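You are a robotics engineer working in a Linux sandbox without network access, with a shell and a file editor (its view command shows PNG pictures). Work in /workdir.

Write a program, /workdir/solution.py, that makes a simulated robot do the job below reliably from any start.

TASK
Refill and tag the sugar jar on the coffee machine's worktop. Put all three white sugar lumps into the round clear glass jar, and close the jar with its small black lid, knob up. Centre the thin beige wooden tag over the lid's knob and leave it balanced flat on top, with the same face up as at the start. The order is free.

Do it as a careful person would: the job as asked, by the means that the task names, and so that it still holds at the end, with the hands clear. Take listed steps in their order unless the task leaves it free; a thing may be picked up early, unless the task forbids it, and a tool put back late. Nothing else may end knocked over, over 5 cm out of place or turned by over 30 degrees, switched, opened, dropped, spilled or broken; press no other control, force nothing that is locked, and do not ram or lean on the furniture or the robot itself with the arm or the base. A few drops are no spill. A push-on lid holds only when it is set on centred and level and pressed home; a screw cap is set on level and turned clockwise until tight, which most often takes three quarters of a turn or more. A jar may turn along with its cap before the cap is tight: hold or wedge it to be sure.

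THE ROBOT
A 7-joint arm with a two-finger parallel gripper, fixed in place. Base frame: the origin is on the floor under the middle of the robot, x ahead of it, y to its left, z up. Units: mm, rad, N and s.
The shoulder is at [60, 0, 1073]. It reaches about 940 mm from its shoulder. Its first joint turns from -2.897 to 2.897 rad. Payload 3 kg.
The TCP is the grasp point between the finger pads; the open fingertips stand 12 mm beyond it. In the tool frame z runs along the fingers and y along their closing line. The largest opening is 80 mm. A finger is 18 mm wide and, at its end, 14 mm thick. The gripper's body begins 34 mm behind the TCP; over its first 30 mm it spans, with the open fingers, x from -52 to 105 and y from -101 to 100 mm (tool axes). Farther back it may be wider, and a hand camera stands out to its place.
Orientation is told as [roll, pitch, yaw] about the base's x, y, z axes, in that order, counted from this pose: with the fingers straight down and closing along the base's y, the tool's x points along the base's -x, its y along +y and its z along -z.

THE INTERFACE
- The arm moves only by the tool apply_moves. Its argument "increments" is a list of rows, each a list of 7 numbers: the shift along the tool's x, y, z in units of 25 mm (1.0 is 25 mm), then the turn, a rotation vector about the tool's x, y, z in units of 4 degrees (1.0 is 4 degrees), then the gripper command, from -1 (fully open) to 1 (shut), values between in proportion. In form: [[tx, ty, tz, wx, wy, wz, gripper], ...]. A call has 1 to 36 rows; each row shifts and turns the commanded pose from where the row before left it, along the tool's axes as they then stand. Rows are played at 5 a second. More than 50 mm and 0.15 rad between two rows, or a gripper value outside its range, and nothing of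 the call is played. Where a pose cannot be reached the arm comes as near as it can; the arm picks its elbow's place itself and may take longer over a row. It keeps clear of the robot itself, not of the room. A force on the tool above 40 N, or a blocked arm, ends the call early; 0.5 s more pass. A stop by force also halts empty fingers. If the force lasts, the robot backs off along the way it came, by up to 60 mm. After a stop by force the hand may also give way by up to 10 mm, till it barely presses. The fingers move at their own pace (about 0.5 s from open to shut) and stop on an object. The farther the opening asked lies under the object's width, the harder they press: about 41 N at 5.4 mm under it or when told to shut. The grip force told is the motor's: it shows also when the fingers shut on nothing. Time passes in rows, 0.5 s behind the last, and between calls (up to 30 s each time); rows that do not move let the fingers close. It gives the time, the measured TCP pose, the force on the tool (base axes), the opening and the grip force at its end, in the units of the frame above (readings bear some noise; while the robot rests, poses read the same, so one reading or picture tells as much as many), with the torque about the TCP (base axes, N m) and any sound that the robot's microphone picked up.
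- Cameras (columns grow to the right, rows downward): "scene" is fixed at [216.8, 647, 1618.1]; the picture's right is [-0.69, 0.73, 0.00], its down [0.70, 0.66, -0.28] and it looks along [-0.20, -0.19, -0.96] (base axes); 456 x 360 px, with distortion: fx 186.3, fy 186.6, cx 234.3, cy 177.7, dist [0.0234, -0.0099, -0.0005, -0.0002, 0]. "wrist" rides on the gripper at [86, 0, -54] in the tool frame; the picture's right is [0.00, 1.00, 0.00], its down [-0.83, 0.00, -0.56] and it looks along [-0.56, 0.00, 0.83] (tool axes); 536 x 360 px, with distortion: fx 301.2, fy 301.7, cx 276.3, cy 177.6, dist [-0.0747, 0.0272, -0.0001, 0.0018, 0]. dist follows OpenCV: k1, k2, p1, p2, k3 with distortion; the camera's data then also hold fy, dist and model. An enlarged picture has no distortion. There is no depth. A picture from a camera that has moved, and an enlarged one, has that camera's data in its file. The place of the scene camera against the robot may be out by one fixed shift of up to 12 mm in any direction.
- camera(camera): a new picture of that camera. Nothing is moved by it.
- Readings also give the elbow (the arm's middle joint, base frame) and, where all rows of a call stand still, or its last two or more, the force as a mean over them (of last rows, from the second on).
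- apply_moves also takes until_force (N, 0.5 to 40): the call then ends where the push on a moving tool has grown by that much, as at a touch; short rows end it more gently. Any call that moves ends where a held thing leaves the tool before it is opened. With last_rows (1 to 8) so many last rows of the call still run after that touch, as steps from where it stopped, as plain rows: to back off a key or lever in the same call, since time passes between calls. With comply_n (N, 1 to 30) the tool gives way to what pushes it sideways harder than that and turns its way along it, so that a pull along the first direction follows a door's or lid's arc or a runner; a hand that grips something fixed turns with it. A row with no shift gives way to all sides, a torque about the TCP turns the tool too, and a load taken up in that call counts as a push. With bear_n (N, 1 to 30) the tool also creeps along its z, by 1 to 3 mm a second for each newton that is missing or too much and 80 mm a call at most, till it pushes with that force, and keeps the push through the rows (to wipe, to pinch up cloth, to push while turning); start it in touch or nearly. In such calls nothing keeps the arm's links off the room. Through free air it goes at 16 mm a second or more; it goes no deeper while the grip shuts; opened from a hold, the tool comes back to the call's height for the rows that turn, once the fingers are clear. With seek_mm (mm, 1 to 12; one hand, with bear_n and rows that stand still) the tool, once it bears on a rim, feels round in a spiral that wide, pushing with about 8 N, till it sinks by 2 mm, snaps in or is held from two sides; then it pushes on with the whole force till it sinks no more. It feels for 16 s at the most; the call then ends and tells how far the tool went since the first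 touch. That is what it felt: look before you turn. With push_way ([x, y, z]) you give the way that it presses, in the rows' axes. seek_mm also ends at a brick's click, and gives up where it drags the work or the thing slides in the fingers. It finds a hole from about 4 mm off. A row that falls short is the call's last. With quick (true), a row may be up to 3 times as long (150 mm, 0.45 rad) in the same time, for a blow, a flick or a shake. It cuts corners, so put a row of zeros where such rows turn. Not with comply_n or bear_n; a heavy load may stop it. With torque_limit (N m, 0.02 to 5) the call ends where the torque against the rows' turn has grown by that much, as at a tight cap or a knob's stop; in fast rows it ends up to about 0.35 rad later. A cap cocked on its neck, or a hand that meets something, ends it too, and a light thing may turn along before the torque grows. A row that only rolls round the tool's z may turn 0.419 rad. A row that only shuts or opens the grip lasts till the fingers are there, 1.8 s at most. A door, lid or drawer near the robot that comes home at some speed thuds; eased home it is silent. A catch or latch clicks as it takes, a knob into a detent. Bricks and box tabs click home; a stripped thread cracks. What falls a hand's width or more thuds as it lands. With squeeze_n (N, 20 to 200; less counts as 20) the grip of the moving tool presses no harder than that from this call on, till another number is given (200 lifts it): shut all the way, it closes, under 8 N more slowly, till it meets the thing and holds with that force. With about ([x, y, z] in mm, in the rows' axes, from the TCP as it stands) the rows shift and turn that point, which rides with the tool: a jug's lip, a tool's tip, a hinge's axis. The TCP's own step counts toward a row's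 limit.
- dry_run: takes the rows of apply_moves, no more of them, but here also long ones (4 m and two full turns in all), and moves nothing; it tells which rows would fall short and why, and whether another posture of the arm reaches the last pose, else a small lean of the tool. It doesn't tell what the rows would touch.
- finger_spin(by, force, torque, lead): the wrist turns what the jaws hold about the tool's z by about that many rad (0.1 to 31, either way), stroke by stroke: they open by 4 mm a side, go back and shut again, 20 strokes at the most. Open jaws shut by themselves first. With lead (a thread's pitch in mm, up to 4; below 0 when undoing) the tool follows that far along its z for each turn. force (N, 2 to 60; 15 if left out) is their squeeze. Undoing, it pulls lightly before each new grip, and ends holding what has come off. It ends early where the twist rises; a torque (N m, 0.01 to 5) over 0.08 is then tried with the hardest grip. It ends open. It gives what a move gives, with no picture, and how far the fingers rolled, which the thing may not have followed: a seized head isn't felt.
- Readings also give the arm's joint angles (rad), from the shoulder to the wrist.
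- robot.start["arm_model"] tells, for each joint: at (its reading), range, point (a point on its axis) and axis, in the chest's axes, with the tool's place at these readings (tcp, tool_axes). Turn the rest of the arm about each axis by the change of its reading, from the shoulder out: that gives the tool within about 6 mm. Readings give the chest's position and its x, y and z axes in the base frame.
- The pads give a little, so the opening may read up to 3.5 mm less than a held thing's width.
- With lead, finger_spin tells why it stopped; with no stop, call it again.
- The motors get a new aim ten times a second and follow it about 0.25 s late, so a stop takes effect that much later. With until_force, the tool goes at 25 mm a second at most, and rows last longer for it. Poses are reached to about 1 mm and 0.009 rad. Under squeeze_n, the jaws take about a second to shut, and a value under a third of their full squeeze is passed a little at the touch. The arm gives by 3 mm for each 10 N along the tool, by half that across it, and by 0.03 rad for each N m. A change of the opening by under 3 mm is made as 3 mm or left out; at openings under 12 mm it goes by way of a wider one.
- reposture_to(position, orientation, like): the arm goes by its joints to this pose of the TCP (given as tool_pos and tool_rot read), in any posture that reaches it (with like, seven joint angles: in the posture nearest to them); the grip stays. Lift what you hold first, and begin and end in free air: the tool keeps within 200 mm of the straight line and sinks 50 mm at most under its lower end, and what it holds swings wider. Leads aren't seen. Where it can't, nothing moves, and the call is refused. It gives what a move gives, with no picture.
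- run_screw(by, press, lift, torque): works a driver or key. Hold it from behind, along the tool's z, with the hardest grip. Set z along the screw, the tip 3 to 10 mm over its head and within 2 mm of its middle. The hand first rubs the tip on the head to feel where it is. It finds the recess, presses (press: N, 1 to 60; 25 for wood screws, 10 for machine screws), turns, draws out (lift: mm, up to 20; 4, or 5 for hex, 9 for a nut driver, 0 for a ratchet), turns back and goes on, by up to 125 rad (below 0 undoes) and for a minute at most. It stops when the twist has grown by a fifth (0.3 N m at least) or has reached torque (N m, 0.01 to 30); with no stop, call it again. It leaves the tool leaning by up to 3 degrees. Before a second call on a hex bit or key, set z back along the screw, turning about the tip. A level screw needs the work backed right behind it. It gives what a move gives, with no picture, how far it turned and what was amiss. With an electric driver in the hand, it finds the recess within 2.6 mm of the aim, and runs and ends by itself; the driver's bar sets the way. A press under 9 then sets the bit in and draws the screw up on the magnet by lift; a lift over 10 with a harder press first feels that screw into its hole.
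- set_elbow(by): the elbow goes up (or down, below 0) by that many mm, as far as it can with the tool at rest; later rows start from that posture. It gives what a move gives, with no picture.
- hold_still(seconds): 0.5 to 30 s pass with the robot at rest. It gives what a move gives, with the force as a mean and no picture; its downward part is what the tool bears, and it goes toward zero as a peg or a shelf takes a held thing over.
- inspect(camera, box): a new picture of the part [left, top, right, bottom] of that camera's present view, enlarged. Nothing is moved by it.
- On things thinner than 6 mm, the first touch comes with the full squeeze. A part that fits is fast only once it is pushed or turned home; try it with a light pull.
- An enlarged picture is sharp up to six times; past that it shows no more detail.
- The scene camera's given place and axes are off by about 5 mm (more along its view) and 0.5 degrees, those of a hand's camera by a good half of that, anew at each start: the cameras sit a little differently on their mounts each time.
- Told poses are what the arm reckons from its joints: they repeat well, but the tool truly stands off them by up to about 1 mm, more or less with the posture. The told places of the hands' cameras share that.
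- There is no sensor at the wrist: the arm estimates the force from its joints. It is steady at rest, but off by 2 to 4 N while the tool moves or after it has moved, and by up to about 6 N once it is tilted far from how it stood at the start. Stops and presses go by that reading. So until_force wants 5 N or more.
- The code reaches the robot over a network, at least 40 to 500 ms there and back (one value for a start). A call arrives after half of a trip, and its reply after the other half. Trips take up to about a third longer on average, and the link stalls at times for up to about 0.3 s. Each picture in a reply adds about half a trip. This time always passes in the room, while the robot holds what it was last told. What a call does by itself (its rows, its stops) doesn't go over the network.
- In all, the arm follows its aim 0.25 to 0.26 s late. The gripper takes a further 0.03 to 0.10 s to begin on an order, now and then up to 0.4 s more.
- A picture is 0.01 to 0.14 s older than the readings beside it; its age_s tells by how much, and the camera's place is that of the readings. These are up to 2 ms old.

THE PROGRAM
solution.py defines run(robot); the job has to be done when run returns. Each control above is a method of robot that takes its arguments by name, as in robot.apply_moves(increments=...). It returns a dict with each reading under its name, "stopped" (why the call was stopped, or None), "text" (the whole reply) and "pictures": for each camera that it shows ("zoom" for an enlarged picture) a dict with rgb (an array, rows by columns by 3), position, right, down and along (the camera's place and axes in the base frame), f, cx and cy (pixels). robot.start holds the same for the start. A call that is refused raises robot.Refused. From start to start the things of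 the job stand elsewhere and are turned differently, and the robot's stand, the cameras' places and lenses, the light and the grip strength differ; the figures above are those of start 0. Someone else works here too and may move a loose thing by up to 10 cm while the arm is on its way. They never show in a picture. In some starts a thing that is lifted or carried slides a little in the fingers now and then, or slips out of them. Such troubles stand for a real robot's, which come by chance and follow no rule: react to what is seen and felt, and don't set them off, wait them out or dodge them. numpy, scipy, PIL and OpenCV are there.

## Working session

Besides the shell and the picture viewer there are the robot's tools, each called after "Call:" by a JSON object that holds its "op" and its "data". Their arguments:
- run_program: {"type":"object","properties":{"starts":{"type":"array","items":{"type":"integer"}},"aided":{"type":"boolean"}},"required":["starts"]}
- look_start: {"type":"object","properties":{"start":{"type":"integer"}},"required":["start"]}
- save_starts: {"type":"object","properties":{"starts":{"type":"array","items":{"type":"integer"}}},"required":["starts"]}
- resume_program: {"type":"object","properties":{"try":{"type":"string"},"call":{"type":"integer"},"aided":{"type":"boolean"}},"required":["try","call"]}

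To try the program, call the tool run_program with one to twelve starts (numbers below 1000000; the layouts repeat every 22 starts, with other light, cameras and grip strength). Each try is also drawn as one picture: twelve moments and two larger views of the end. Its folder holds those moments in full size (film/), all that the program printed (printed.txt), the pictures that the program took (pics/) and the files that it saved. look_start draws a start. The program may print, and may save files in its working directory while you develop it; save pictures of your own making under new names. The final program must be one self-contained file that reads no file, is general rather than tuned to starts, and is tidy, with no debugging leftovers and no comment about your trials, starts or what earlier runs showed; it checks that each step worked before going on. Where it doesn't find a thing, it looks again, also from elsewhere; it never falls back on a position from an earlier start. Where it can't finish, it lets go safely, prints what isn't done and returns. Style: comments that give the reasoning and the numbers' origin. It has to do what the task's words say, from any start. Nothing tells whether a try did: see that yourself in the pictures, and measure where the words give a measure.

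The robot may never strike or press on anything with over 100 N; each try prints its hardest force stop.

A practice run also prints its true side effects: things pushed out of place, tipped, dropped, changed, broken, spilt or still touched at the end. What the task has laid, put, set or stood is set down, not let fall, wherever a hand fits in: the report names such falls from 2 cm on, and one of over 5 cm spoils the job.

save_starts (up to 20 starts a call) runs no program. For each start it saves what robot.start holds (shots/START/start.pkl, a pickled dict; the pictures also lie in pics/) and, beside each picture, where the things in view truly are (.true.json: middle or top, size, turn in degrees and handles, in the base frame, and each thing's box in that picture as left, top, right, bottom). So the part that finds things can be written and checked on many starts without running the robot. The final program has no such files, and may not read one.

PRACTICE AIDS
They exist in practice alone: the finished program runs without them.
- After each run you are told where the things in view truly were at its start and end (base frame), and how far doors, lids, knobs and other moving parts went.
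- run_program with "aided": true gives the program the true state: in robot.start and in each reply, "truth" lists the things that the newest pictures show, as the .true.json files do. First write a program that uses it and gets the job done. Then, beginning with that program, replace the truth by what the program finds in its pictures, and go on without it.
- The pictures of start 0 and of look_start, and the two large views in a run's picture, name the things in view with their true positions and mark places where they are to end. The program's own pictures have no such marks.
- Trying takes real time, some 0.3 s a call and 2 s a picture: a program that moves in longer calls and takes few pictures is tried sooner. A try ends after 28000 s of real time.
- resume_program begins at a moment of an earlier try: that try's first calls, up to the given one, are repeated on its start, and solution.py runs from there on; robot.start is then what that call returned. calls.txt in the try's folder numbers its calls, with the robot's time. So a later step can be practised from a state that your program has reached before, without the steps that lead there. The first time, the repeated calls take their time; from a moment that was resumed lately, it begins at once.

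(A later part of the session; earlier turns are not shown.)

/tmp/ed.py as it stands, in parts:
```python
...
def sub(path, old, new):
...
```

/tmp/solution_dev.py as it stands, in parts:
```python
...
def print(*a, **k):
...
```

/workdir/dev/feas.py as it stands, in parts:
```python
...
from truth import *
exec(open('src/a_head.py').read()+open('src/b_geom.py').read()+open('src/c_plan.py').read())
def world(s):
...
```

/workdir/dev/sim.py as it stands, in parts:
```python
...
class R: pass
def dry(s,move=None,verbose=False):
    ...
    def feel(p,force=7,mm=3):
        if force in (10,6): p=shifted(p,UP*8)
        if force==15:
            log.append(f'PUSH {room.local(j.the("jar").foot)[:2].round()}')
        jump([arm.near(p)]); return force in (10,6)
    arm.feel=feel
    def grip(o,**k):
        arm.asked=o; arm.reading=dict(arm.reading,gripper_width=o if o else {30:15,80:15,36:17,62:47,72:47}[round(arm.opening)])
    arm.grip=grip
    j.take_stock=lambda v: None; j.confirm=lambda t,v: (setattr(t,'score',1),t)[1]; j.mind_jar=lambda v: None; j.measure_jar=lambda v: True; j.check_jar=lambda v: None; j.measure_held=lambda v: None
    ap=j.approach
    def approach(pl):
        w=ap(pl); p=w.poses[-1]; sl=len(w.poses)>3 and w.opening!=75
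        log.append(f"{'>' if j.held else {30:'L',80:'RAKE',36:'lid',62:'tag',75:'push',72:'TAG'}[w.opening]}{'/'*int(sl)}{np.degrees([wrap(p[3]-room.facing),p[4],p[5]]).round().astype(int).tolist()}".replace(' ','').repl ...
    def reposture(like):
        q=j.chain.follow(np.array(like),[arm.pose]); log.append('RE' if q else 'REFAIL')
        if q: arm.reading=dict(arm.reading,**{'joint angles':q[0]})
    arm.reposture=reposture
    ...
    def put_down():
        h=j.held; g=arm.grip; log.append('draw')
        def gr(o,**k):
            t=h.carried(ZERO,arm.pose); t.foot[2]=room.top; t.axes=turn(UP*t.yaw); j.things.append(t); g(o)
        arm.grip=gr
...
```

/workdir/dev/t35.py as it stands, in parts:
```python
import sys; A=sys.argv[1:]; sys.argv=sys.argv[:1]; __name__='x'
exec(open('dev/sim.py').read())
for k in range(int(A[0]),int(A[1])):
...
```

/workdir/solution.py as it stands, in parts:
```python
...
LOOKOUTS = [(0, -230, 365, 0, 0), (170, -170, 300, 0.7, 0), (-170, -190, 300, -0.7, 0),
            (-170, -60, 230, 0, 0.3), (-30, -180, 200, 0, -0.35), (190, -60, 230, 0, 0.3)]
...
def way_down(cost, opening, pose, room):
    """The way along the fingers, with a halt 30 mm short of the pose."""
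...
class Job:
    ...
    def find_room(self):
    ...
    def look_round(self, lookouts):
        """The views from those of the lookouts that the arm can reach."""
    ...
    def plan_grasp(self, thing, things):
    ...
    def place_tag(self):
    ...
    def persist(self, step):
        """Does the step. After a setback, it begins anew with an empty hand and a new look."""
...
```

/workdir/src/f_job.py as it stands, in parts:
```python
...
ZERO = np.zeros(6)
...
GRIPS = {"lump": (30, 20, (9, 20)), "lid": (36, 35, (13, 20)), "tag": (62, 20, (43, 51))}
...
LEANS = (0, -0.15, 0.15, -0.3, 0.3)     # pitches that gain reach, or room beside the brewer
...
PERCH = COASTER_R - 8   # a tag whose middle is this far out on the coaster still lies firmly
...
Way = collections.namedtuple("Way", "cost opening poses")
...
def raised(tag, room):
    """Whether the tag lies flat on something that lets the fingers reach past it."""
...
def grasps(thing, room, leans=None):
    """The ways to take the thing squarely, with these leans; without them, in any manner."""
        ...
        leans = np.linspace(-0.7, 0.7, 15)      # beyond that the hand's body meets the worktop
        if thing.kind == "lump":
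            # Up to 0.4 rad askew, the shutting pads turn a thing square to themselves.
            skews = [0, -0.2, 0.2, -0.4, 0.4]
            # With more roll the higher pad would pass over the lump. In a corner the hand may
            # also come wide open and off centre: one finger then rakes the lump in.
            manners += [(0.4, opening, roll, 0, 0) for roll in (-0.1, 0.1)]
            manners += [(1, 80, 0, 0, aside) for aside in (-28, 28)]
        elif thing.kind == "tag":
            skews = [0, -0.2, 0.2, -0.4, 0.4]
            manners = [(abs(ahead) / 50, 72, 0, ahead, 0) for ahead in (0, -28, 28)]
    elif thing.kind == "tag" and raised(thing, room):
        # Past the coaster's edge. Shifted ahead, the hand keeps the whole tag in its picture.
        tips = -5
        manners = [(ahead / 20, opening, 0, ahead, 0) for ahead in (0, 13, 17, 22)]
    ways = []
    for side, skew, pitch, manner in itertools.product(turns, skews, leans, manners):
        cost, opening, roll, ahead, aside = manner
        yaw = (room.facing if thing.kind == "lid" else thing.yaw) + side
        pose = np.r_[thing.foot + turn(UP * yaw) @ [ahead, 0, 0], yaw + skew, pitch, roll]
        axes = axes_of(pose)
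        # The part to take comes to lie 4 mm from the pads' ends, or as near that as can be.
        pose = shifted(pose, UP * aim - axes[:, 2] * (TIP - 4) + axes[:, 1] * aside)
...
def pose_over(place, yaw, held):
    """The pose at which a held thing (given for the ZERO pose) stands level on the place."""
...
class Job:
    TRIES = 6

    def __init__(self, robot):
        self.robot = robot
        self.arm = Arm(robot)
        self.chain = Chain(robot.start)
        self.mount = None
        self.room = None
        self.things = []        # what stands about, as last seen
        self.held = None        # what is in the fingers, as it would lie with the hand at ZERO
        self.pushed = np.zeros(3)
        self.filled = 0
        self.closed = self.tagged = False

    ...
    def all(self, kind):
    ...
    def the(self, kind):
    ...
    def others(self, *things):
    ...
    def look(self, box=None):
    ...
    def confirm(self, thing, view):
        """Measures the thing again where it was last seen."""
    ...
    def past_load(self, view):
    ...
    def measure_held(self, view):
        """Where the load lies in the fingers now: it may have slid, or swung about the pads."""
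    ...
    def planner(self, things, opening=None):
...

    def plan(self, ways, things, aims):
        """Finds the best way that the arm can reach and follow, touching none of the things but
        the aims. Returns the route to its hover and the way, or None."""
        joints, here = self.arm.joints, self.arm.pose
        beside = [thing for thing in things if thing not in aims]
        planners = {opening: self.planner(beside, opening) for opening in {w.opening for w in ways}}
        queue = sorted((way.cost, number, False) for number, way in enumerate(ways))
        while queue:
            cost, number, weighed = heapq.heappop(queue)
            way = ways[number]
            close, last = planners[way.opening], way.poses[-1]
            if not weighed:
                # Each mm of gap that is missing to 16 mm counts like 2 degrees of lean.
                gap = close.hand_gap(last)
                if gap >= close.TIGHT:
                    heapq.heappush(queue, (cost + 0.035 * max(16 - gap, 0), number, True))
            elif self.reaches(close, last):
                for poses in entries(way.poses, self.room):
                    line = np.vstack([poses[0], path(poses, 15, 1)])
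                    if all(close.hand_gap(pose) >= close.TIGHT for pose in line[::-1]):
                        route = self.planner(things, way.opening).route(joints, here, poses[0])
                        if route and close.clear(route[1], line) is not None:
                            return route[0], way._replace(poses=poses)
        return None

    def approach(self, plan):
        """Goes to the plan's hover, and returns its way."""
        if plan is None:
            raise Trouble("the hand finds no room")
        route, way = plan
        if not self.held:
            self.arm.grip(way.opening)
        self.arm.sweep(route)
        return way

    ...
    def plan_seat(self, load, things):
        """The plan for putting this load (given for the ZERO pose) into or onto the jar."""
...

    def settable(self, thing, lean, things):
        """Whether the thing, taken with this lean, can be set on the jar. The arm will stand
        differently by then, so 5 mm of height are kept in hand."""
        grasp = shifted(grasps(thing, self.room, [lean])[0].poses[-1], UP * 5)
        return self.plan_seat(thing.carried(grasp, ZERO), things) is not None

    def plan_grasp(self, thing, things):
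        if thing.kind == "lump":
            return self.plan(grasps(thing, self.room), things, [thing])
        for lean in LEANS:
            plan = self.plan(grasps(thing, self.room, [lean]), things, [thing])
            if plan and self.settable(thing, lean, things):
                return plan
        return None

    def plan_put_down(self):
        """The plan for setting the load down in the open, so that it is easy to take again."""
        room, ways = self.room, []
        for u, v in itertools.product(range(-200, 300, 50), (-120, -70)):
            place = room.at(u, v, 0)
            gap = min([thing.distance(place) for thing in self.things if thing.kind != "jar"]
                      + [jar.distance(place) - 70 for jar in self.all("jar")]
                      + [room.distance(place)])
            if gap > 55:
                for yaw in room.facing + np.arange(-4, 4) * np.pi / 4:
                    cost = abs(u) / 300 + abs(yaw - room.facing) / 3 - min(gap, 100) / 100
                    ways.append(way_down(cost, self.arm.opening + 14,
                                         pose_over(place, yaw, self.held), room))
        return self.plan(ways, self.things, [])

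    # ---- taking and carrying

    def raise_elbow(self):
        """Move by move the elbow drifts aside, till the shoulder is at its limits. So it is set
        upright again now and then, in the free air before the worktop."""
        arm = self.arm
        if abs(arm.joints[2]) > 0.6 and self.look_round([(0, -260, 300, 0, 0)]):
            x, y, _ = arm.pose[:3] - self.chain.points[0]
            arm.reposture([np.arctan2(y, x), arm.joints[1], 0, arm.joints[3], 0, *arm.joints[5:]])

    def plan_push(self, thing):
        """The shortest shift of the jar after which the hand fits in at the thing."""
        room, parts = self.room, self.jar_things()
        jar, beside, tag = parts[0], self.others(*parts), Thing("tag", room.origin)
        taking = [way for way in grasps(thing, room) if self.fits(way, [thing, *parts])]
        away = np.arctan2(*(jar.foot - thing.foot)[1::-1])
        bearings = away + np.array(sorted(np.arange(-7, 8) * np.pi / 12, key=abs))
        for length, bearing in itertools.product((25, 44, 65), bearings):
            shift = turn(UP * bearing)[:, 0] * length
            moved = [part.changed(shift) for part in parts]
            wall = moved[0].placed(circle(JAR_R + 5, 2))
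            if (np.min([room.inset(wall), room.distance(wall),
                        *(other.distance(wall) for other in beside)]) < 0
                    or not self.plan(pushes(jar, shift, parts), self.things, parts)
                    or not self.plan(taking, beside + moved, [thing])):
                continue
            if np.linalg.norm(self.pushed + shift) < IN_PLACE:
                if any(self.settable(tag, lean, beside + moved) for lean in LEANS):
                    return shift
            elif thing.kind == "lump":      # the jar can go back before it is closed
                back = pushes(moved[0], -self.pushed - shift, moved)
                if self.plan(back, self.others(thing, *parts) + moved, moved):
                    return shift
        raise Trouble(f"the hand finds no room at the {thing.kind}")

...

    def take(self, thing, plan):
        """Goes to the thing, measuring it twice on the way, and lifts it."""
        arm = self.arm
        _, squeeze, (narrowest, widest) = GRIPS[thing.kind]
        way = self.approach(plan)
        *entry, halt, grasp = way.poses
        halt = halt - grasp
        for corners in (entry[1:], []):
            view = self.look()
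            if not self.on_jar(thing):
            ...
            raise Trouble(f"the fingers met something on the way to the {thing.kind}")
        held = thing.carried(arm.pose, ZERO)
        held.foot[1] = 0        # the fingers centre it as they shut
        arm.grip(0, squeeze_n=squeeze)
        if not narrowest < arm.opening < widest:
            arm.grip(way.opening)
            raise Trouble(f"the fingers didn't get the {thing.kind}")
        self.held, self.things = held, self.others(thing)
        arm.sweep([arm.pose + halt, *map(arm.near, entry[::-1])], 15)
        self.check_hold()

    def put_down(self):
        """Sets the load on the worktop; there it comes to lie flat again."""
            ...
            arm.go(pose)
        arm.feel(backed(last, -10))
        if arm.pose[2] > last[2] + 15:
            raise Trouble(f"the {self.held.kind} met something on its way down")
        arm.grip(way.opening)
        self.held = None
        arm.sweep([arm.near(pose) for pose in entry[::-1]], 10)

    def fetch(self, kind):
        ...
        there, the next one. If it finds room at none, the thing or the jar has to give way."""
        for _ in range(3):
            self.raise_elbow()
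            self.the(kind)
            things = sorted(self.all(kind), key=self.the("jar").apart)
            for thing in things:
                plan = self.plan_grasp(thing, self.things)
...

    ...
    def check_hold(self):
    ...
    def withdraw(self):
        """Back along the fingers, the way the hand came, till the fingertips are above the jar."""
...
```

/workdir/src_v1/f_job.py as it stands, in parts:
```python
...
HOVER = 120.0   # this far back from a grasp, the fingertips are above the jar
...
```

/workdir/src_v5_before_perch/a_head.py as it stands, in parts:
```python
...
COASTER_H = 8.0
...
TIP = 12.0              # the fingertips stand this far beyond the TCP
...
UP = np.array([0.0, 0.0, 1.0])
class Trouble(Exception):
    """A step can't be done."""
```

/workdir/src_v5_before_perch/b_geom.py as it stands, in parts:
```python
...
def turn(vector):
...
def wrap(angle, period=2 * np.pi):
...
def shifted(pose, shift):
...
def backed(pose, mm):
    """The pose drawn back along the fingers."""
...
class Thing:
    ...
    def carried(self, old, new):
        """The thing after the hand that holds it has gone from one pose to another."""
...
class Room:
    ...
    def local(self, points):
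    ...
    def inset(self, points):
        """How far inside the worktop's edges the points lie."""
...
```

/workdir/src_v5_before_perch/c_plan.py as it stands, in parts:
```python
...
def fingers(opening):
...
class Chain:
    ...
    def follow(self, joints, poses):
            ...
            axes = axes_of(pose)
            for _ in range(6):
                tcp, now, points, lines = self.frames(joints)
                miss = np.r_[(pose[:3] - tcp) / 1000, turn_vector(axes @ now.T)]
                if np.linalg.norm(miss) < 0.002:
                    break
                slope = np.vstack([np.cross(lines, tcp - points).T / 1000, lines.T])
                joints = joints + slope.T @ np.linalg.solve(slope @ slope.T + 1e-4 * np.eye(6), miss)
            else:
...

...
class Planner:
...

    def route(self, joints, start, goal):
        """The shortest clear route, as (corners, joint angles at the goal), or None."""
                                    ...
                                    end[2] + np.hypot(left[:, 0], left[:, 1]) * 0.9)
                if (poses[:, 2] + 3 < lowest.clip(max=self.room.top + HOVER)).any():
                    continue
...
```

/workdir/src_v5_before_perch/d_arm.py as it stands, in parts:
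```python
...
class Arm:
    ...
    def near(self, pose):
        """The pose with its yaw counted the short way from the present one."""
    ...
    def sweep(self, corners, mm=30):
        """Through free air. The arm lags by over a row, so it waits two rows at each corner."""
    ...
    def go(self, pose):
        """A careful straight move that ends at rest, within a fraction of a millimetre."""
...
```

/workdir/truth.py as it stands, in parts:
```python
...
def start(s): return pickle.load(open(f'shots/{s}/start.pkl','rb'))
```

```bash
cd /workdir && cat > /tmp/e2.py <<'E'
exec(open('/tmp/ed.py').read())
F='src/f_job.py'
sub(F,'''        manners = [(ahead / 20, opening, 0, ahead, 0) for ahead in (0, 13, 17, 22)]''',
'''        manners = [(ahead / 20, 56, 0, ahead, 0) for ahead in (0, 11, 14, 17, 22)]''')
sub(F,'''    def plan(self, ways, things, aims):
        """Finds the best way that the arm can reach and follow, touching none of the things but
        the aims. Returns the route to its hover and the way, or None."""''','''    def plan(self, ways, things, aims, height=HOVER):
        """Finds the best way that the arm can reach and follow, touching none of the things but
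        the aims. Returns the route to its hover, at least this high, and the way; or None."""''')
sub(F,'''                        route = self.planner(things, way.opening).route(joints, here, poses[0])
''','''                        far = self.planner(things, way.opening)
                        route = far.route(joints, here, poses[0], height)
''')
sub(F,'''        if not self.held:
            self.arm.grip(way.opening)
        self.arm.sweep(route)
        return way''','''        if not self.held:
            self.arm.grip(way.opening)
        self.arm.sweep(route, 15 if self.held else 30)      # slowly, so that no load is flung
        return way''')
sub(F,'''    def settable(self, thing, lean, things):
        """Whether the thing, taken with this lean, can be set on the jar. The arm will stand
        differently by then, so 5 mm of height are kept in hand."""
        grasp = shifted(grasps(thing, self.room, [lean])[0].poses[-1], UP * 5)
        return self.plan_seat(thing.carried(grasp, ZERO), things) is not None
''','''    def settable(self, thing, way, things):
        """Whether the thing, taken this way, can be set on the jar. The arm will stand
        differently by then, so 5 mm of height are kept in hand."""
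        load = thing.carried(shifted(way.poses[-1], UP * 5), ZERO)
        return self.plan_seat(load, things) is not None
''')
sub(F,'''            if plan and self.settable(thing, lean, things):''','''            if plan and self.settable(thing, plan[1], things):''')
sub(F,'''                if any(self.settable(tag, lean, beside + moved) for lean in LEANS):''',
'''                if any(self.settable(tag, grasps(tag, room, [lean])[0], beside + moved)
                       for lean in LEANS):''')
sub(F,'''        return self.plan(ways, self.things, [])

''','''        return self.plan(ways, self.things, [])

    def plan_perch(self, load, bearing):
        """The plan for laying the load over the coaster's edge, near this bearing from its middle.
        The load comes in lengthwise and low: should it slip, it can't land on its other face."""
        coaster, ways = self.the("coaster"), []
        for yaw in bearing + np.arange(-6, 7) * 0.3:
            outward = turn(UP * yaw)[:, 0]
            pose = pose_over(coaster.foot + outward * PERCH + UP * COASTER_H, yaw, load)
            outside = shifted(pose, outward * 55 + UP * 22)
            if self.room.inset(outside[:3]) > 60:
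                ways.append(Way(abs(yaw - bearing), GRIPS["tag"][0],
                                [outside, shifted(pose, UP * 12), pose]))
        return self.plan(ways, self.others(*self.all("tag")), [coaster], 0)

''')
sub(F,'''    def take(self, thing, plan):
        """Goes to the thing, measuring it twice on the way, and lifts it."""''','''    def take(self, thing, plan, stay_low=False):
        """Goes to the thing, measuring it twice on the way, and lifts it."""''')
sub(F,'''        if thing.kind == "tag":
            # The pads need all 4 mm''','''        if thing.kind == "tag" and grasp[2] - TIP > thing.foot[2]:
            # The pads need all 4 mm''')
sub(F,'''        arm.sweep([arm.pose + halt, *map(arm.near, entry[::-1])], 15)
        self.check_hold()
''','''        way_back = [arm.pose + halt, *map(arm.near, entry[::-1])]
        arm.sweep(way_back[:-1] if stay_low else way_back, 15)
        self.check_hold()

    def lay(self, pose, opening):
        """Lowers the load to where it bears, at about this pose, and opens the fingers."""
        arm = self.arm
        arm.feel(backed(pose, -10))
        if arm.pose[2] > pose[2] + 15:
            raise Trouble(f"the {self.held.kind} met something on its way down")
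        self.things.append(self.held.carried(ZERO, pose))
        arm.grip(opening)
        self.held = None
''')
sub(F,'''        arm.feel(backed(last, -10))
        if arm.pose[2] > last[2] + 15:
            raise Trouble(f"the {self.held.kind} met something on its way down")
        arm.grip(way.opening)
        self.held = None
        arm.sweep([arm.near(pose) for pose in entry[::-1]], 10)
''','''        self.lay(last, way.opening)
        arm.sweep([arm.near(pose) for pose in entry[::-1]], 10)

    def perch(self, tag):
        """On the worktop the pads get hold of only 2 mm of the tag's edge, so the least slide
        would drop it, perhaps onto the jar and over. It is therefore first laid across the
        coaster's edge, where the fingers can reach past it. Returns whether that was done."""
        arm = self.arm
        if raised(tag, self.room) or not self.all("coaster"):
            return False
        bearing = np.arctan2(*(tag.foot - self.the("coaster").foot)[1::-1])
        ways = [way._replace(cost=way.cost + 0.2 * abs(wrap(way.poses[-1][3] - bearing)))
                for way in grasps(tag, self.room, LEANS)]
        plan = self.plan(ways, self.things, [tag])
        if not plan or not self.plan_perch(tag.carried(plan[1].poses[-1], ZERO), bearing):
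            return False
        self.take(tag, plan, stay_low=True)
        self.approach(self.plan_perch(self.held, bearing))
        view = self.look()
        self.check_hold()
        self.measure_held(view)
        coaster = self.confirm(self.the("coaster"), self.past_load(view))
        place = coaster.foot + turn(UP * arm.pose[3]) @ [PERCH, 0, COASTER_H]
        pose = pose_over(place, arm.pose[3], self.held)
        arm.go(shifted(pose, UP * 12))
        self.lay(pose, GRIPS["tag"][0])
        self.withdraw()
        return True
''')
sub(F,'''        for _ in range(3):
            self.raise_elbow()
            self.the(kind)
            things = sorted(self.all(kind), key=self.the("jar").apart)
''','''        for _ in range(6):
            self.raise_elbow()
            self.the(kind)
            things = sorted(self.all(kind), key=self.the("jar").apart)
            if kind == "tag" and self.perch(things[0]):
                continue
''')
sub(F,"    TRIES = 6","    TRIES = 8")
P='src/c_plan.py'
sub(P,'''    def route(self, joints, start, goal):''','''    def route(self, joints, start, goal, height=HOVER):''')
sub(P,'''lowest.clip(max=self.room.top + HOVER)''','''lowest.clip(max=self.room.top + height)''')
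S='dev/sim.py'
sub(S,"72:47}","72:47,56:47}")
sub(S,"72:'TAG'}","72:'TAG',56:'deep'}")
sub(S,"def gr(o,**k):\n            t=h.carried(ZERO,arm.pose); t.foot[2]=room.top; t.axes=turn(UP*t.yaw); j.things.append(t); g(o)","def gr(o,**k): g(o)")
sub(S,"        if force in (10,6): p=shifted(p,UP*8)\n","        if force in (10,6): p=shifted(p,UP*8)\n        if force==7 and j.held and j.held.kind!='lump': p=backed(p,10) if mm==3 and sys._getframe(1).f_code.co_name=='lay' else p\n        if force==7 and not j.held and arm.opening>60 and arm.opening<75 and sys._getframe(1).f_code.co_name=='take': p=shifted(p,UP*5)\n")
sub(S,"    j.take_stock=lambda v: None;","    j.past_load=lambda v: v; j.take_stock=lambda v: None;")
E
python3 /tmp/e2.py && (python3 dev/sim.py 0 1 2 3 4 5 6 7 8 9 10 > /tmp/a.txt 2>&1 & python3 dev/sim.py 11 12 13 14 15 16 17 18 19 20 21 > /tmp/b.txt 2>&1; wait; cat /tmp/a.txt /tmp/b.txt | sed -E 's/^([0-9]+) [0-9] .*(lid\[)/\1 ...\2/')
```

```text
0 ...lid[0,0] >[0,0] tag[30,0] >[128,0] deep[128,0] >[0,0] end h 365 3s
1 ...lid[0,0] >[0,0] tag[41,0] >[115,0] deep[115,0] >[0,0] end h 365 3s
2 ...lid[0,0] >[0,0] tag[98,0] >[143,0] RE deep[143,0] >[0,0] end h 365 3s
3 ...lid[0,0] >[0,0] tag[135,0] >[162,0] deep[162,0] >[0,0] end h 365 2s
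4 ...lid[0,0] >[0,0] tag[107,0] >[170,0] deep[170,0] >[0,0] end h 365 3s
5 ...lid[0,0] >[0,0] tag[89,0] >[104,0] deep[104,0] >[0,0] end h 365 3s
6 5 L[-36,0] >[-68,0] L[5,0] >[-68,0] push[-88,-9] PUSH [-173.  100.] PUSH [-173.  100.] L/[90,17] >[0,0] lid/[150,0] >[0,0] tag/[-66,-9] >[0,-9] end h 365 24s
7 ...lid[0,0] >[0,0] tag[71,0] >[165,0] deep[165,0] >[0,0] end h 365 2s
8 ...lid[0,0] >[-68,0] tag[165,0] >[122,0] RE deep[122,0] >[-68,0] end h 365 3s
9 ...lid[0,-9] >[0,-9] tag[58,0] >[157,0] deep[157,9] >[-135,9] end h 365 4s
10 ...lid[0,0] >[0,0] tag[80,0] >[160,0] deep[160,0] >[0,0] end h 365 2s
11 ...lid[0,0] >[0,0] tag[43,0] >[156,0] deep[156,0] >[0,0] end h 365 3s
12 ...lid[0,0] >[0,0] tag/[-39,0] >[99,0] deep[99,0] >[0,0] end h 365 3s
13 ...lid[0,0] >[0,0] tag[72,0] >[147,0] deep[147,0] >[0,0] end h 365 3s
14 ...lid[0,0] >[0,0] tag[119,0] >[125,0] deep[125,0] >[0,0] end h 365 2s
15 ...lid[0,0] >[-45,0] tag[176,0] >[136,0] deep[136,0] >[-45,0] end h 365 3s
16 ...lid[0,0] >[0,0] tag[170,0] >[159,0] deep[159,0] >[0,0] end h 365 2s
17 ...lid[0,0] >[0,0] tag/[-9,0] >[103,0] deep[103,0] >[0,0] end h 365 2s
18 ...lid[0,0] >[0,0] tag/[87,0] >[115,0] deep[115,0] >[0,0] end h 365 2s
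19 ...lid[0,0] >[0,0] tag/[128,0] >[120,0] deep[120,0] >[0,0] end h 365 3s
20 ...lid[0,0] >[0,0] tag[118,0] >[157,0] RE deep[157,0] >[0,0] end h 365 2s
21 ...lid[0,0] >[-22,0] tag/[-19,0] >[99,0] deep[99,0] >[22,0] end h 365 6s
```

```bash
cd /workdir && cat > dev/t38.py <<'E'
import sys; sys.argv=sys.argv[:1]; __name__='x'
exec(open('dev/sim.py').read())
pp=Job.plan_perch
def plan_perch(self,load,bearing):
    out=pp(self,load,bearing); print('perch plan',out is not None,'load',load.foot,np.degrees(load.yaw),np.degrees(load.tilt),'at',self.room.local(self.arm.pose[:3]),self.arm.joints); return out
Job.plan_perch=plan_perch
pl=Job.plan
def plan(self,ways,things,aims,*a):
    out=pl(self,ways,things,aims,*a)
    if self.closed: print('plan',[t.kind for t in aims],len(ways),out and (self.room.local(out[1].poses[-1][:3]),np.degrees([wrap(out[1].poses[-1][3]-self.room.facing),out[1].poses[-1][4]])))
    return out
Job.plan=plan
dry(6,verbose=True)
E
python3 dev/t38.py
```

```text
plan ['tag'] 10 (array([ 86.05, -65.05,  15.  ]), array([-66.,   0.]))
plan ['coaster'] 11 None
perch plan False load [  0.   0. -15.] 1.0776415915518048e-15 0.0 at [-216.72   98.89  161.  ] [ 0.83  0.52 -0.14  1.33  0.07  1.3  -0.09]
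plan ['tag'] 2 (array([ 86.05, -65.05,  15.  ]), array([-66.,   0.]))
plan ['jar', 'lid'] 16 None
plan ['tag'] 2 (array([ 84.96, -65.54,  16.21]), array([-66.  ,  -8.59]))
plan ['jar', 'lid'] 16 (array([-216.72,   97.7 ,  146.21]), array([ 0.  , -8.59]))
plan ['jar', 'lid'] 16 (array([-216.72,   97.7 ,  138.21]), array([ 0.  , -8.59]))
6 5 L[-36,0] >[-68,0] L[5,0] >[-68,0] push[-88,-9] PUSH [-173.  100.] PUSH [-173.  100.] L/[90,17] >[0,0] lid/[150,0] >[0,0] tag/[-66,-9] >[0,-9] end h 365 17s
```

```bash
cd /workdir && cat >> dev/t38.py <<'E'
E
sed -i 's/^dry(6,verbose=True)/rt=Planner.route\ndef route(self,j,s,g,*a):\n    o=rt(self,j,s,g,*a)\n    if a and a[0]==0: print("  route",self.room.local(g[:3]),np.degrees(wrap(g[3]-self.room.facing)).round(),o is not None,[(round(self.hand_gap(e),1),round(self.arm_gap(q,e),1)) for e,q in self.arrivals(j,s,g)],self.hand_gap(s),self.arm_gap(j,s))\n    return o\nPlanner.route=route\ndry(6,verbose=True)/' dev/t38.py; python3 dev/t38.py | head -14
```

```text
plan ['tag'] 10 (array([ 86.05, -65.05,  15.  ]), array([-66.,   0.]))
  route [179.29 -62.37  45.  ] 128.0 False [(np.float64(30.0), np.float64(13.6))] 30.0 13.009862475649882
  route [ 179.29 -132.37   45.  ] 128.0 True [(np.float64(30.0), np.float64(28.0))] 30.0 13.009862475649882
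  route [249.29 -62.37  45.  ] 128.0 True [(np.float64(29.0), np.float64(28.0))] 30.0 13.009862475649882
  route [ 179.29 -192.37   45.  ] 128.0 True [(np.float64(30.0), np.float64(28.0))] 30.0 13.009862475649882
  route [201.32 -83.43  45.  ] 145.0 False [(np.float64(30.0), np.float64(28.0))] 30.0 13.009862475649882
  route [ 201.32 -153.43   45.  ] 145.0 True [(np.float64(30.0), np.float64(28.0))] 30.0 13.009862475649882
  route [131.32 -83.43  45.  ] 145.0 False [(np.float64(13.1), np.float64(28.0))] 30.0 13.009862475649882
  route [ 201.32 -213.43   45.  ] 145.0 False [(np.float64(30.0), np.float64(28.0))] 30.0 13.009862475649882
  route [228.6  -97.05  45.  ] 162.0 False [] 30.0 13.009862475649882
  route [ 228.6  -167.05   45.  ] 162.0 False [] 30.0 13.009862475649882
  route [158.6  -97.05  45.  ] 162.0 False [(np.float64(30.0), np.float64(28.0))] 30.0 13.009862475649882
  route [ 228.6  -227.05   45.  ] 162.0 False [] 30.0 13.009862475649882
plan ['coaster'] 11 None
```

```bash
cd /workdir && cat > /tmp/e3.py <<'E'
exec(open('/tmp/ed.py').read())
F='src/f_job.py'
sub(F,'''                ways.append(Way(abs(yaw - bearing), GRIPS["tag"][0],
                                [outside, shifted(pose, UP * 12), pose]))
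        return self.plan(ways, self.others(*self.all("tag")), [coaster], 0)
''','''                ways.append(Way(abs(yaw - bearing), GRIPS["tag"][0], [outside, pose]))
        return self.plan(ways, self.things, [coaster], 0)
''')
sub(F,'''    def plan_perch(self, load, bearing):
        """The plan for laying the load over the coaster's edge, near this bearing from its middle.
        The load comes in lengthwise and low: should it slip, it can't land on its other face."""''',
'''    def plan_perch(self, bearing):
        """The plan for laying the tag across the coaster's edge, near this bearing from its middle.
        It comes in lengthwise and low: should it slip, it can't land on its other face."""''')
sub(F,"UP * COASTER_H, yaw, load)","UP * COASTER_H, yaw, self.held)")
sub(F,'''        if raised(tag, self.room) or not self.all("coaster"):
            return False''','''        if raised(tag, self.room) or not self.all("coaster") or self.perchings == 5:
            return False''')
sub(F,'''        if not plan or not self.plan_perch(tag.carried(plan[1].poses[-1], ZERO), bearing):
            return False
        self.take(tag, plan, stay_low=True)
        self.approach(self.plan_perch(self.held, bearing))''','''        if not plan:
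            return False
        self.perchings += 1
        self.take(tag, plan, stay_low=True)
        self.approach(self.plan_perch(bearing))''')
sub(F,"        self.filled = 0\n","        self.filled = self.perchings = 0\n")
E
python3 /tmp/e3.py; python3 dev/sim.py 6 9 | sed -E 's/^([0-9]+) [0-9] .*(lid.?\[)/\1 ...\2/'; ./mk.sh; grep -n "measure_jar: True lid" runs/015_start63/dbg.txt | head -2
```

```text
6 ...lid/[150,0] >[0,0] tag/[-66,0] >[128,0] deep[128,0] >[0,0] end h 365 13s
9 ...lid[0,-9] >[0,-9] tag[58,0] >[157,0] deep[157,9] >[-135,9] end h 365 3s
54:[155|29|260s] measure_jar: True lid[-222.5   27.3   89. ] y45 t0.0 s0.69 err[-0.7 -0.3  0.4] truetilt 0
62:[183|32|306s] measure_jar: True lid[-222.5   27.1   89. ] y45 t0.0 s1.00 err[-0.8 -0.4  0.4] truetilt 0
```

```bash
cd /workdir && cat > dev/exp_perch.py <<'E'

# experiment: gather pictures of the tag on and against the coaster
def work(self):
    self.find_room(); self.persist(self.close_jar)
    conf = self.confirm
    def confirm(thing, view):
        try: return conf(thing, view)
        except Trouble as e: print('confirm failed', e); return thing
    self.confirm = confirm
    self.persist(lambda: self.perch(self.the('tag')))
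    print('PERCHED'); self.look_round(LOOKOUTS[:3])
    self.place_tag()
    print('AGAIN')
    tag = self.the('tag'); self.take(tag, self.plan_grasp(tag, self.things))
    k = int(abs(self.robot.start['pictures']['wrist']['f']) * 10) % 4
    r, skew = [(60, 0), (70, 0.6), (62, 1.5), (15, 0.5)][k]
    c = self.the('coaster'); b = self.room.facing + 2.1
    pose = pose_over(c.foot + turn(UP * b) @ [r, 0, 16], b + skew - np.pi * (skew > 1), self.held)
    way = self.approach(self.plan([way_down(0, 62, pose, self.room)], self.things, [c]))
    self.arm.go(pose); self.arm.grip(70); self.held = None; print('LEANING', r, skew)
    self.arm.go(way.poses[1]); self.look(); self.arm.sweep([way.poses[0]]); self.look(); self.look_round(LOOKOUTS)
Job.work = work
E
cat src/*.py dev/aid.py dev/exp_perch.py > solution.py; python3 - <<'E'
import pickle
for s in range(40):
    d=pickle.load(open(f'/workdir/shots/{s}/start.pkl','rb')); w=d['pictures']['wrist']; print(s,int(abs(w['f'])*10)%4,w['rgb'].reshape(-1,3).mean(0).round(),end=' | ')
E
```

```text
0 0 [115.  91.  72.] | 1 0 [111.  88.  66.] | 2 0 [122.  97.  72.] | 3 0 [83. 67. 54.] | 4 0 [106.  84.  65.] | 5 0 [117.  91.  69.] | 6 0 [103.  82.  62.] | 7 0 [117.  98.  80.] | 8 0 [138. 114.  87.] | 9 0 [113.  88.  67.] | 10 0 [140. 114.  87.] | 11 0 [89. 70. 52.] | 12 0 [125. 101.  80.] | 13 0 [122.  93.  71.] | 14 0 [115.  88.  70.] | 15 0 [129. 100.  79.] | 16 0 [129. 103.  80.] | 17 0 [115.  91.  68.] | 18 0 [126.  94.  69.] | 19 0 [128.  98.  69.] | 20 0 [135. 108.  84.] | 21 0 [105.  86.  66.] | 22 0 [95. 76. 57.] | 23 0 [107.  87.  68.] | 24 0 [123.  95.  67.] | 25 0 [163. 133. 103.] | 26 0 [106.  82.  62.] | 27 0 [111.  84.  59.] | 28 0 [144. 121.  93.] | 29 0 [98. 75. 58.] | 30 0 [116.  94.  76.] | 31 0 [116.  83.  60.] | 32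 0 [113.  88.  70.] | 33 0 [128. 108.  84.] | 34 0 [100.  77.  57.] | 35 0 [133. 109.  86.] | 36 0 [84. 65. 49.] | 37 0 [133. 107.  85.] | 38 0 [127.  98.  69.] | 39 0 [123. 101.  73.] | 
```

```bash
cd /workdir && sed -i "s/k = int(abs(self.robot.start\['pictures'\]\['wrist'\]\['f'\]) \* 10) % 4/k = int(abs(self.robot.start['joint angles'][0]) * 1000) % 4/" dev/exp_perch.py && cat src/*.py dev/aid.py dev/exp_perch.py > solution.py; python3 - <<'E'
import pickle
for s in (25,36,31,33,3,28,22,11,29,34):
    d=pickle.load(open(f'/workdir/shots/{s}/start.pkl','rb')); print(s,int(abs(d['joint angles'][0])*1000)%4,end=' | ')
E
```

```text
25 2 | 36 1 | 31 2 | 33 0 | 3 3 | 28 2 | 22 1 | 11 0 | 29 1 | 34 3 | 
```

Call:
{"op": "run_program", "data": {"starts": [25,36,33,3], "aided": true}}

```text
start 25: the program ran to its end; ended at 336 s after 190 calls; force stops 0; side effects: none; picture: runs/017_start25/film.png
truly, at the start (base frame, mm): sugar lump middle [404.0, 672.0, 921.0], turned -46.0 degrees; sugar lump jar middle [347.0, 507.0, 962.0], turned 57.0 degrees; sugar lump middle [479.0, 335.0, 921.0], turned 117.0 degrees; sugar lump middle [460.0, 289.0, 921.0], turned 75.0 degrees; sugar jar lid middle [679.0, 311.0, 941.0], turned -45.0 degrees; wooden jar tag middle [546.0, 244.0, 917.0], turned -180.0 degrees
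truly, at the end (base frame, mm): sugar lump middle [404.0, 672.0, 921.0], turned -46.0 degrees; sugar lump jar middle [347.0, 507.0, 962.0], turned 57.0 degrees; sugar lump middle [479.0, 335.0, 921.0], turned 117.0 degrees; sugar lump middle [460.0, 289.0, 921.0], turned 75.0 degrees; sugar jar lid middle [347.0, 508.0, 1022.0], turned -45.0 degrees; wooden jar tag middle [619.0, 327.0, 923.0], turned 71.0 degrees; brew button middle [489.0, 517.0, 1114.0], slid to -0.0 (shut 0.0, open 3.0); brewer pod lid middle [546.0, 546.0, 1190.0], turned to -0.0 degrees (shut 0.0, open 85.0); cork coaster middle [679.0, 311.0, 919.0], turned -45.0 degrees; pod coffee brewer middle [608.0, 608.0, 1043.0], turned -45.0 degrees; water pitcher middle [891.0, 505.0, 1100.0], turned -25.0 degrees; brewer water tank middle [677.0, 678.0, 1033.0], turned -45.0 degrees
truly, parts that move: brew button slides from 0 (shut) to 3 (open) mm: -0 at the start, -0 to -0 on the way, -0 at the end; brewer pod lid turns from 0 (shut) to 85 (open) degrees: -0 at the start, -0 to -0 on the way, -0 at the end; brewer cup size dial turns from 0 (shut) to 90 (open) degrees: 0 at the start, 0 to 0 on the way, 0 at the end; range front left knob turns from 0 (shut) to 270 (open) degrees: 0 at the start, 0 to 0 on the way, 0 at the end; range back left knob turns from 0 (shut) to 270 (open) degrees: 0 at the start, 0 to 0 on the way, 0 at the end
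Not done: only 0 of the lumps are known to be in the jar.

start 36: the program ran to its end; ended at 289 s after 157 calls; force stops 0; side effects: none; picture: runs/017_start36/film.png
truly, at the start (base frame, mm): sugar lump middle [183.0, 541.0, 921.0], turned 99.0 degrees; sugar lump jar middle [131.0, 616.0, 962.0], turned 21.0 degrees; sugar lump middle [247.0, 430.0, 921.0], turned 173.0 degrees; sugar lump middle [489.0, 258.0, 921.0], turned 141.0 degrees; sugar jar lid middle [573.0, 346.0, 941.0], turned -45.0 degrees; wooden jar tag middle [421.0, 374.0, 917.0], turned 164.0 degrees; brewer pod lid middle [440.0, 581.0, 1190.0], turned to -0.0 degrees (shut 0.0, open 85.0); brew button middle [383.0, 552.0, 1114.0], slid to -0.0 (shut 0.0, open 3.0); brewer cup size dial middle [515.0, 546.0, 1119.0], turned to 0.0 degrees (shut 0.0, open 90.0); pod coffee brewer middle [502.0, 643.0, 1043.0], turned -45.0 degrees
truly, at the end (base frame, mm): sugar lump jar middle [131.0, 616.0, 962.0], turned 21.0 degrees; sugar lump middle [489.0, 258.0, 921.0], turned 141.0 degrees; sugar jar lid middle [131.0, 616.0, 1022.0], turned -46.0 degrees; wooden jar tag middle [505.0, 365.0, 923.0], turned -160.0 degrees; cork coaster middle [573.0, 346.0, 919.0], turned -45.0 degrees; pod coffee brewer middle [502.0, 643.0, 1043.0], turned -45.0 degrees; brewer pod lid middle [440.0, 581.0, 1190.0], turned to -0.0 degrees (shut 0.0, open 85.0); water pitcher middle [785.0, 540.0, 1100.0], turned -25.0 degrees
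truly, parts that move: brewer pod lid turns from 0 (shut) to 85 (open) degrees: -0 at the start, -0 to -0 on the way, -0 at the end; brew button slides from 0 (shut) to 3 (open) mm: -0 at the start, -0 to -0 on the way, -0 at the end; brewer cup size dial turns from 0 (shut) to 90 (open) degrees: 0 at the start, 0 to 0 on the way, 0 at the end; range front left knob turns from 0 (shut) to 270 (open) degrees: 0 at the start, 0 to 0 on the way, 0 at the end; range back left knob turns from 0 (shut) to 270 (open) degrees: 0 at the start, 0 to 0 on the way, 0 at the end; coffee corner cupboard right door turns from 0 (shut) to 100 (open) degrees: 0 at the start, 0 to 0 on the way, 0 at the end
Stopped: the arm fell short of its goal.
Not done: only 0 of the lumps are known to be in the jar.

start 33: the program ran to its end; ended at 242 s after 126 calls; force stops 0; side effects: wooden jar tag is still touched; picture: runs/017_start33/film.png
truly, at the start (base frame, mm): sugar lump middle [156.0, 595.0, 921.0], turned 103.0 degrees; sugar lump jar middle [360.0, 448.0, 962.0], turned 97.0 degrees; sugar lump middle [419.0, 670.0, 921.0], turned -136.0 degrees; sugar lump middle [231.0, 526.0, 921.0], turned 33.0 degrees; sugar jar lid middle [643.0, 346.0, 941.0], turned -45.0 degrees; wooden jar tag middle [513.0, 295.0, 917.0], turned -92.0 degrees; brew button middle [453.0, 552.0, 1114.0], slid to -0.0 (shut 0.0, open 3.0); cork coaster middle [643.0, 346.0, 919.0], turned -45.0 degrees; brewer pod lid middle [510.0, 581.0, 1190.0], turned to -0.0 degrees (shut 0.0, open 85.0)
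truly, at the end (base frame, mm): sugar lump middle [156.0, 595.0, 921.0], turned 103.0 degrees; sugar lump jar middle [360.0, 448.0, 962.0], turned 97.0 degrees; sugar lump middle [419.0, 670.0, 921.0], turned -136.0 degrees; sugar lump middle [231.0, 526.0, 921.0], turned 33.0 degrees; sugar jar lid middle [360.0, 448.0, 1022.0], turned -45.0 degrees; wooden jar tag middle [360.0, 448.0, 1042.0], turned -135.0 degrees; brew button middle [453.0, 552.0, 1114.0], slid to -0.0 (shut 0.0, open 3.0); brewer pod lid middle [510.0, 581.0, 1190.0], turned to -0.0 degrees (shut 0.0, open 85.0); pod coffee brewer middle [573.0, 643.0, 1043.0], turned -45.0 degrees; cork coaster middle [643.0, 347.0, 919.0], turned -45.0 degrees; brewer water tank middle [642.0, 713.0, 1033.0], turned -45.0 degrees
truly, parts that move: brew button slides from 0 (shut) to 3 (open) mm: -0 at the start, -0 to -0 on the way, -0 at the end; brewer pod lid turns from 0 (shut) to 85 (open) degrees: -0 at the start, -0 to -0 on the way, -0 at the end; brewer cup size dial turns from 0 (shut) to 90 (open) degrees: 0 at the start, 0 to 0 on the way, 0 at the end; range back left knob turns from 0 (shut) to 270 (open) degrees: 0 at the start, 0 to 0 on the way, 0 at the end
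Stopped: the jar is no longer where it was.
Not done: only 0 of the lumps are known to be in the jar.
Not done: the tag isn't on the knob.

start 3: the program ran to its end; ended at 348 s after 194 calls; force stops 0; side effects: none; picture: runs/017_start3/film.png
truly, at the start (base frame, mm): sugar lump middle [404.0, 672.0, 921.0], turned -46.0 degrees; sugar lump jar middle [347.0, 507.0, 962.0], turned 57.0 degrees; sugar lump middle [479.0, 334.0, 921.0], turned 117.0 degrees; sugar lump middle [460.0, 289.0, 921.0], turned 74.0 degrees; sugar jar lid middle [679.0, 311.0, 941.0], turned -45.0 degrees; wooden jar tag middle [547.0, 244.0, 917.0], turned -180.0 degrees; brew button middle [489.0, 517.0, 1114.0], slid to -0.0 (shut 0.0, open 3.0); brewer pod lid middle [546.0, 546.0, 1190.0], turned to -0.0 degrees (shut 0.0, open 85.0); pod coffee brewer middle [608.0, 608.0, 1043.0], turned -45.0 degrees
truly, at the end (base frame, mm): sugar lump middle [404.0, 672.0, 921.0], turned -46.0 degrees; sugar lump jar middle [347.0, 507.0, 962.0], turned 57.0 degrees; sugar lump middle [479.0, 334.0, 921.0], turned 117.0 degrees; sugar lump middle [460.0, 289.0, 921.0], turned 74.0 degrees; sugar jar lid middle [346.0, 508.0, 1022.0], turned -40.0 degrees; wooden jar tag middle [664.0, 315.0, 925.0], turned -166.0 degrees; cork coaster middle [679.0, 311.0, 919.0], turned -45.0 degrees; pod coffee brewer middle [608.0, 608.0, 1043.0], turned -45.0 degrees; water pitcher middle [891.0, 505.0, 1100.0], turned -25.0 degrees; brewer pod lid middle [546.0, 546.0, 1190.0], turned to -0.0 degrees (shut 0.0, open 85.0); brewer water tank middle [677.0, 677.0, 1033.0], turned -45.0 degrees
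truly, parts that move: brew button slides from 0 (shut) to 3 (open) mm: -0 at the start, -0 to -0 on the way, -0 at the end; brewer pod lid turns from 0 (shut) to 85 (open) degrees: -0 at the start, -0 to -0 on the way, -0 at the end; brewer cup size dial turns from 0 (shut) to 90 (open) degrees: 0 at the start, 0 to 0 on the way, 0 at the end
Setback: the arm stopped in row 7: the held thing left the tool; the commanded pose is now
Stopped: the arm fell short of its goal.
Not done: only 0 of the lumps are known to be in the jar.
```

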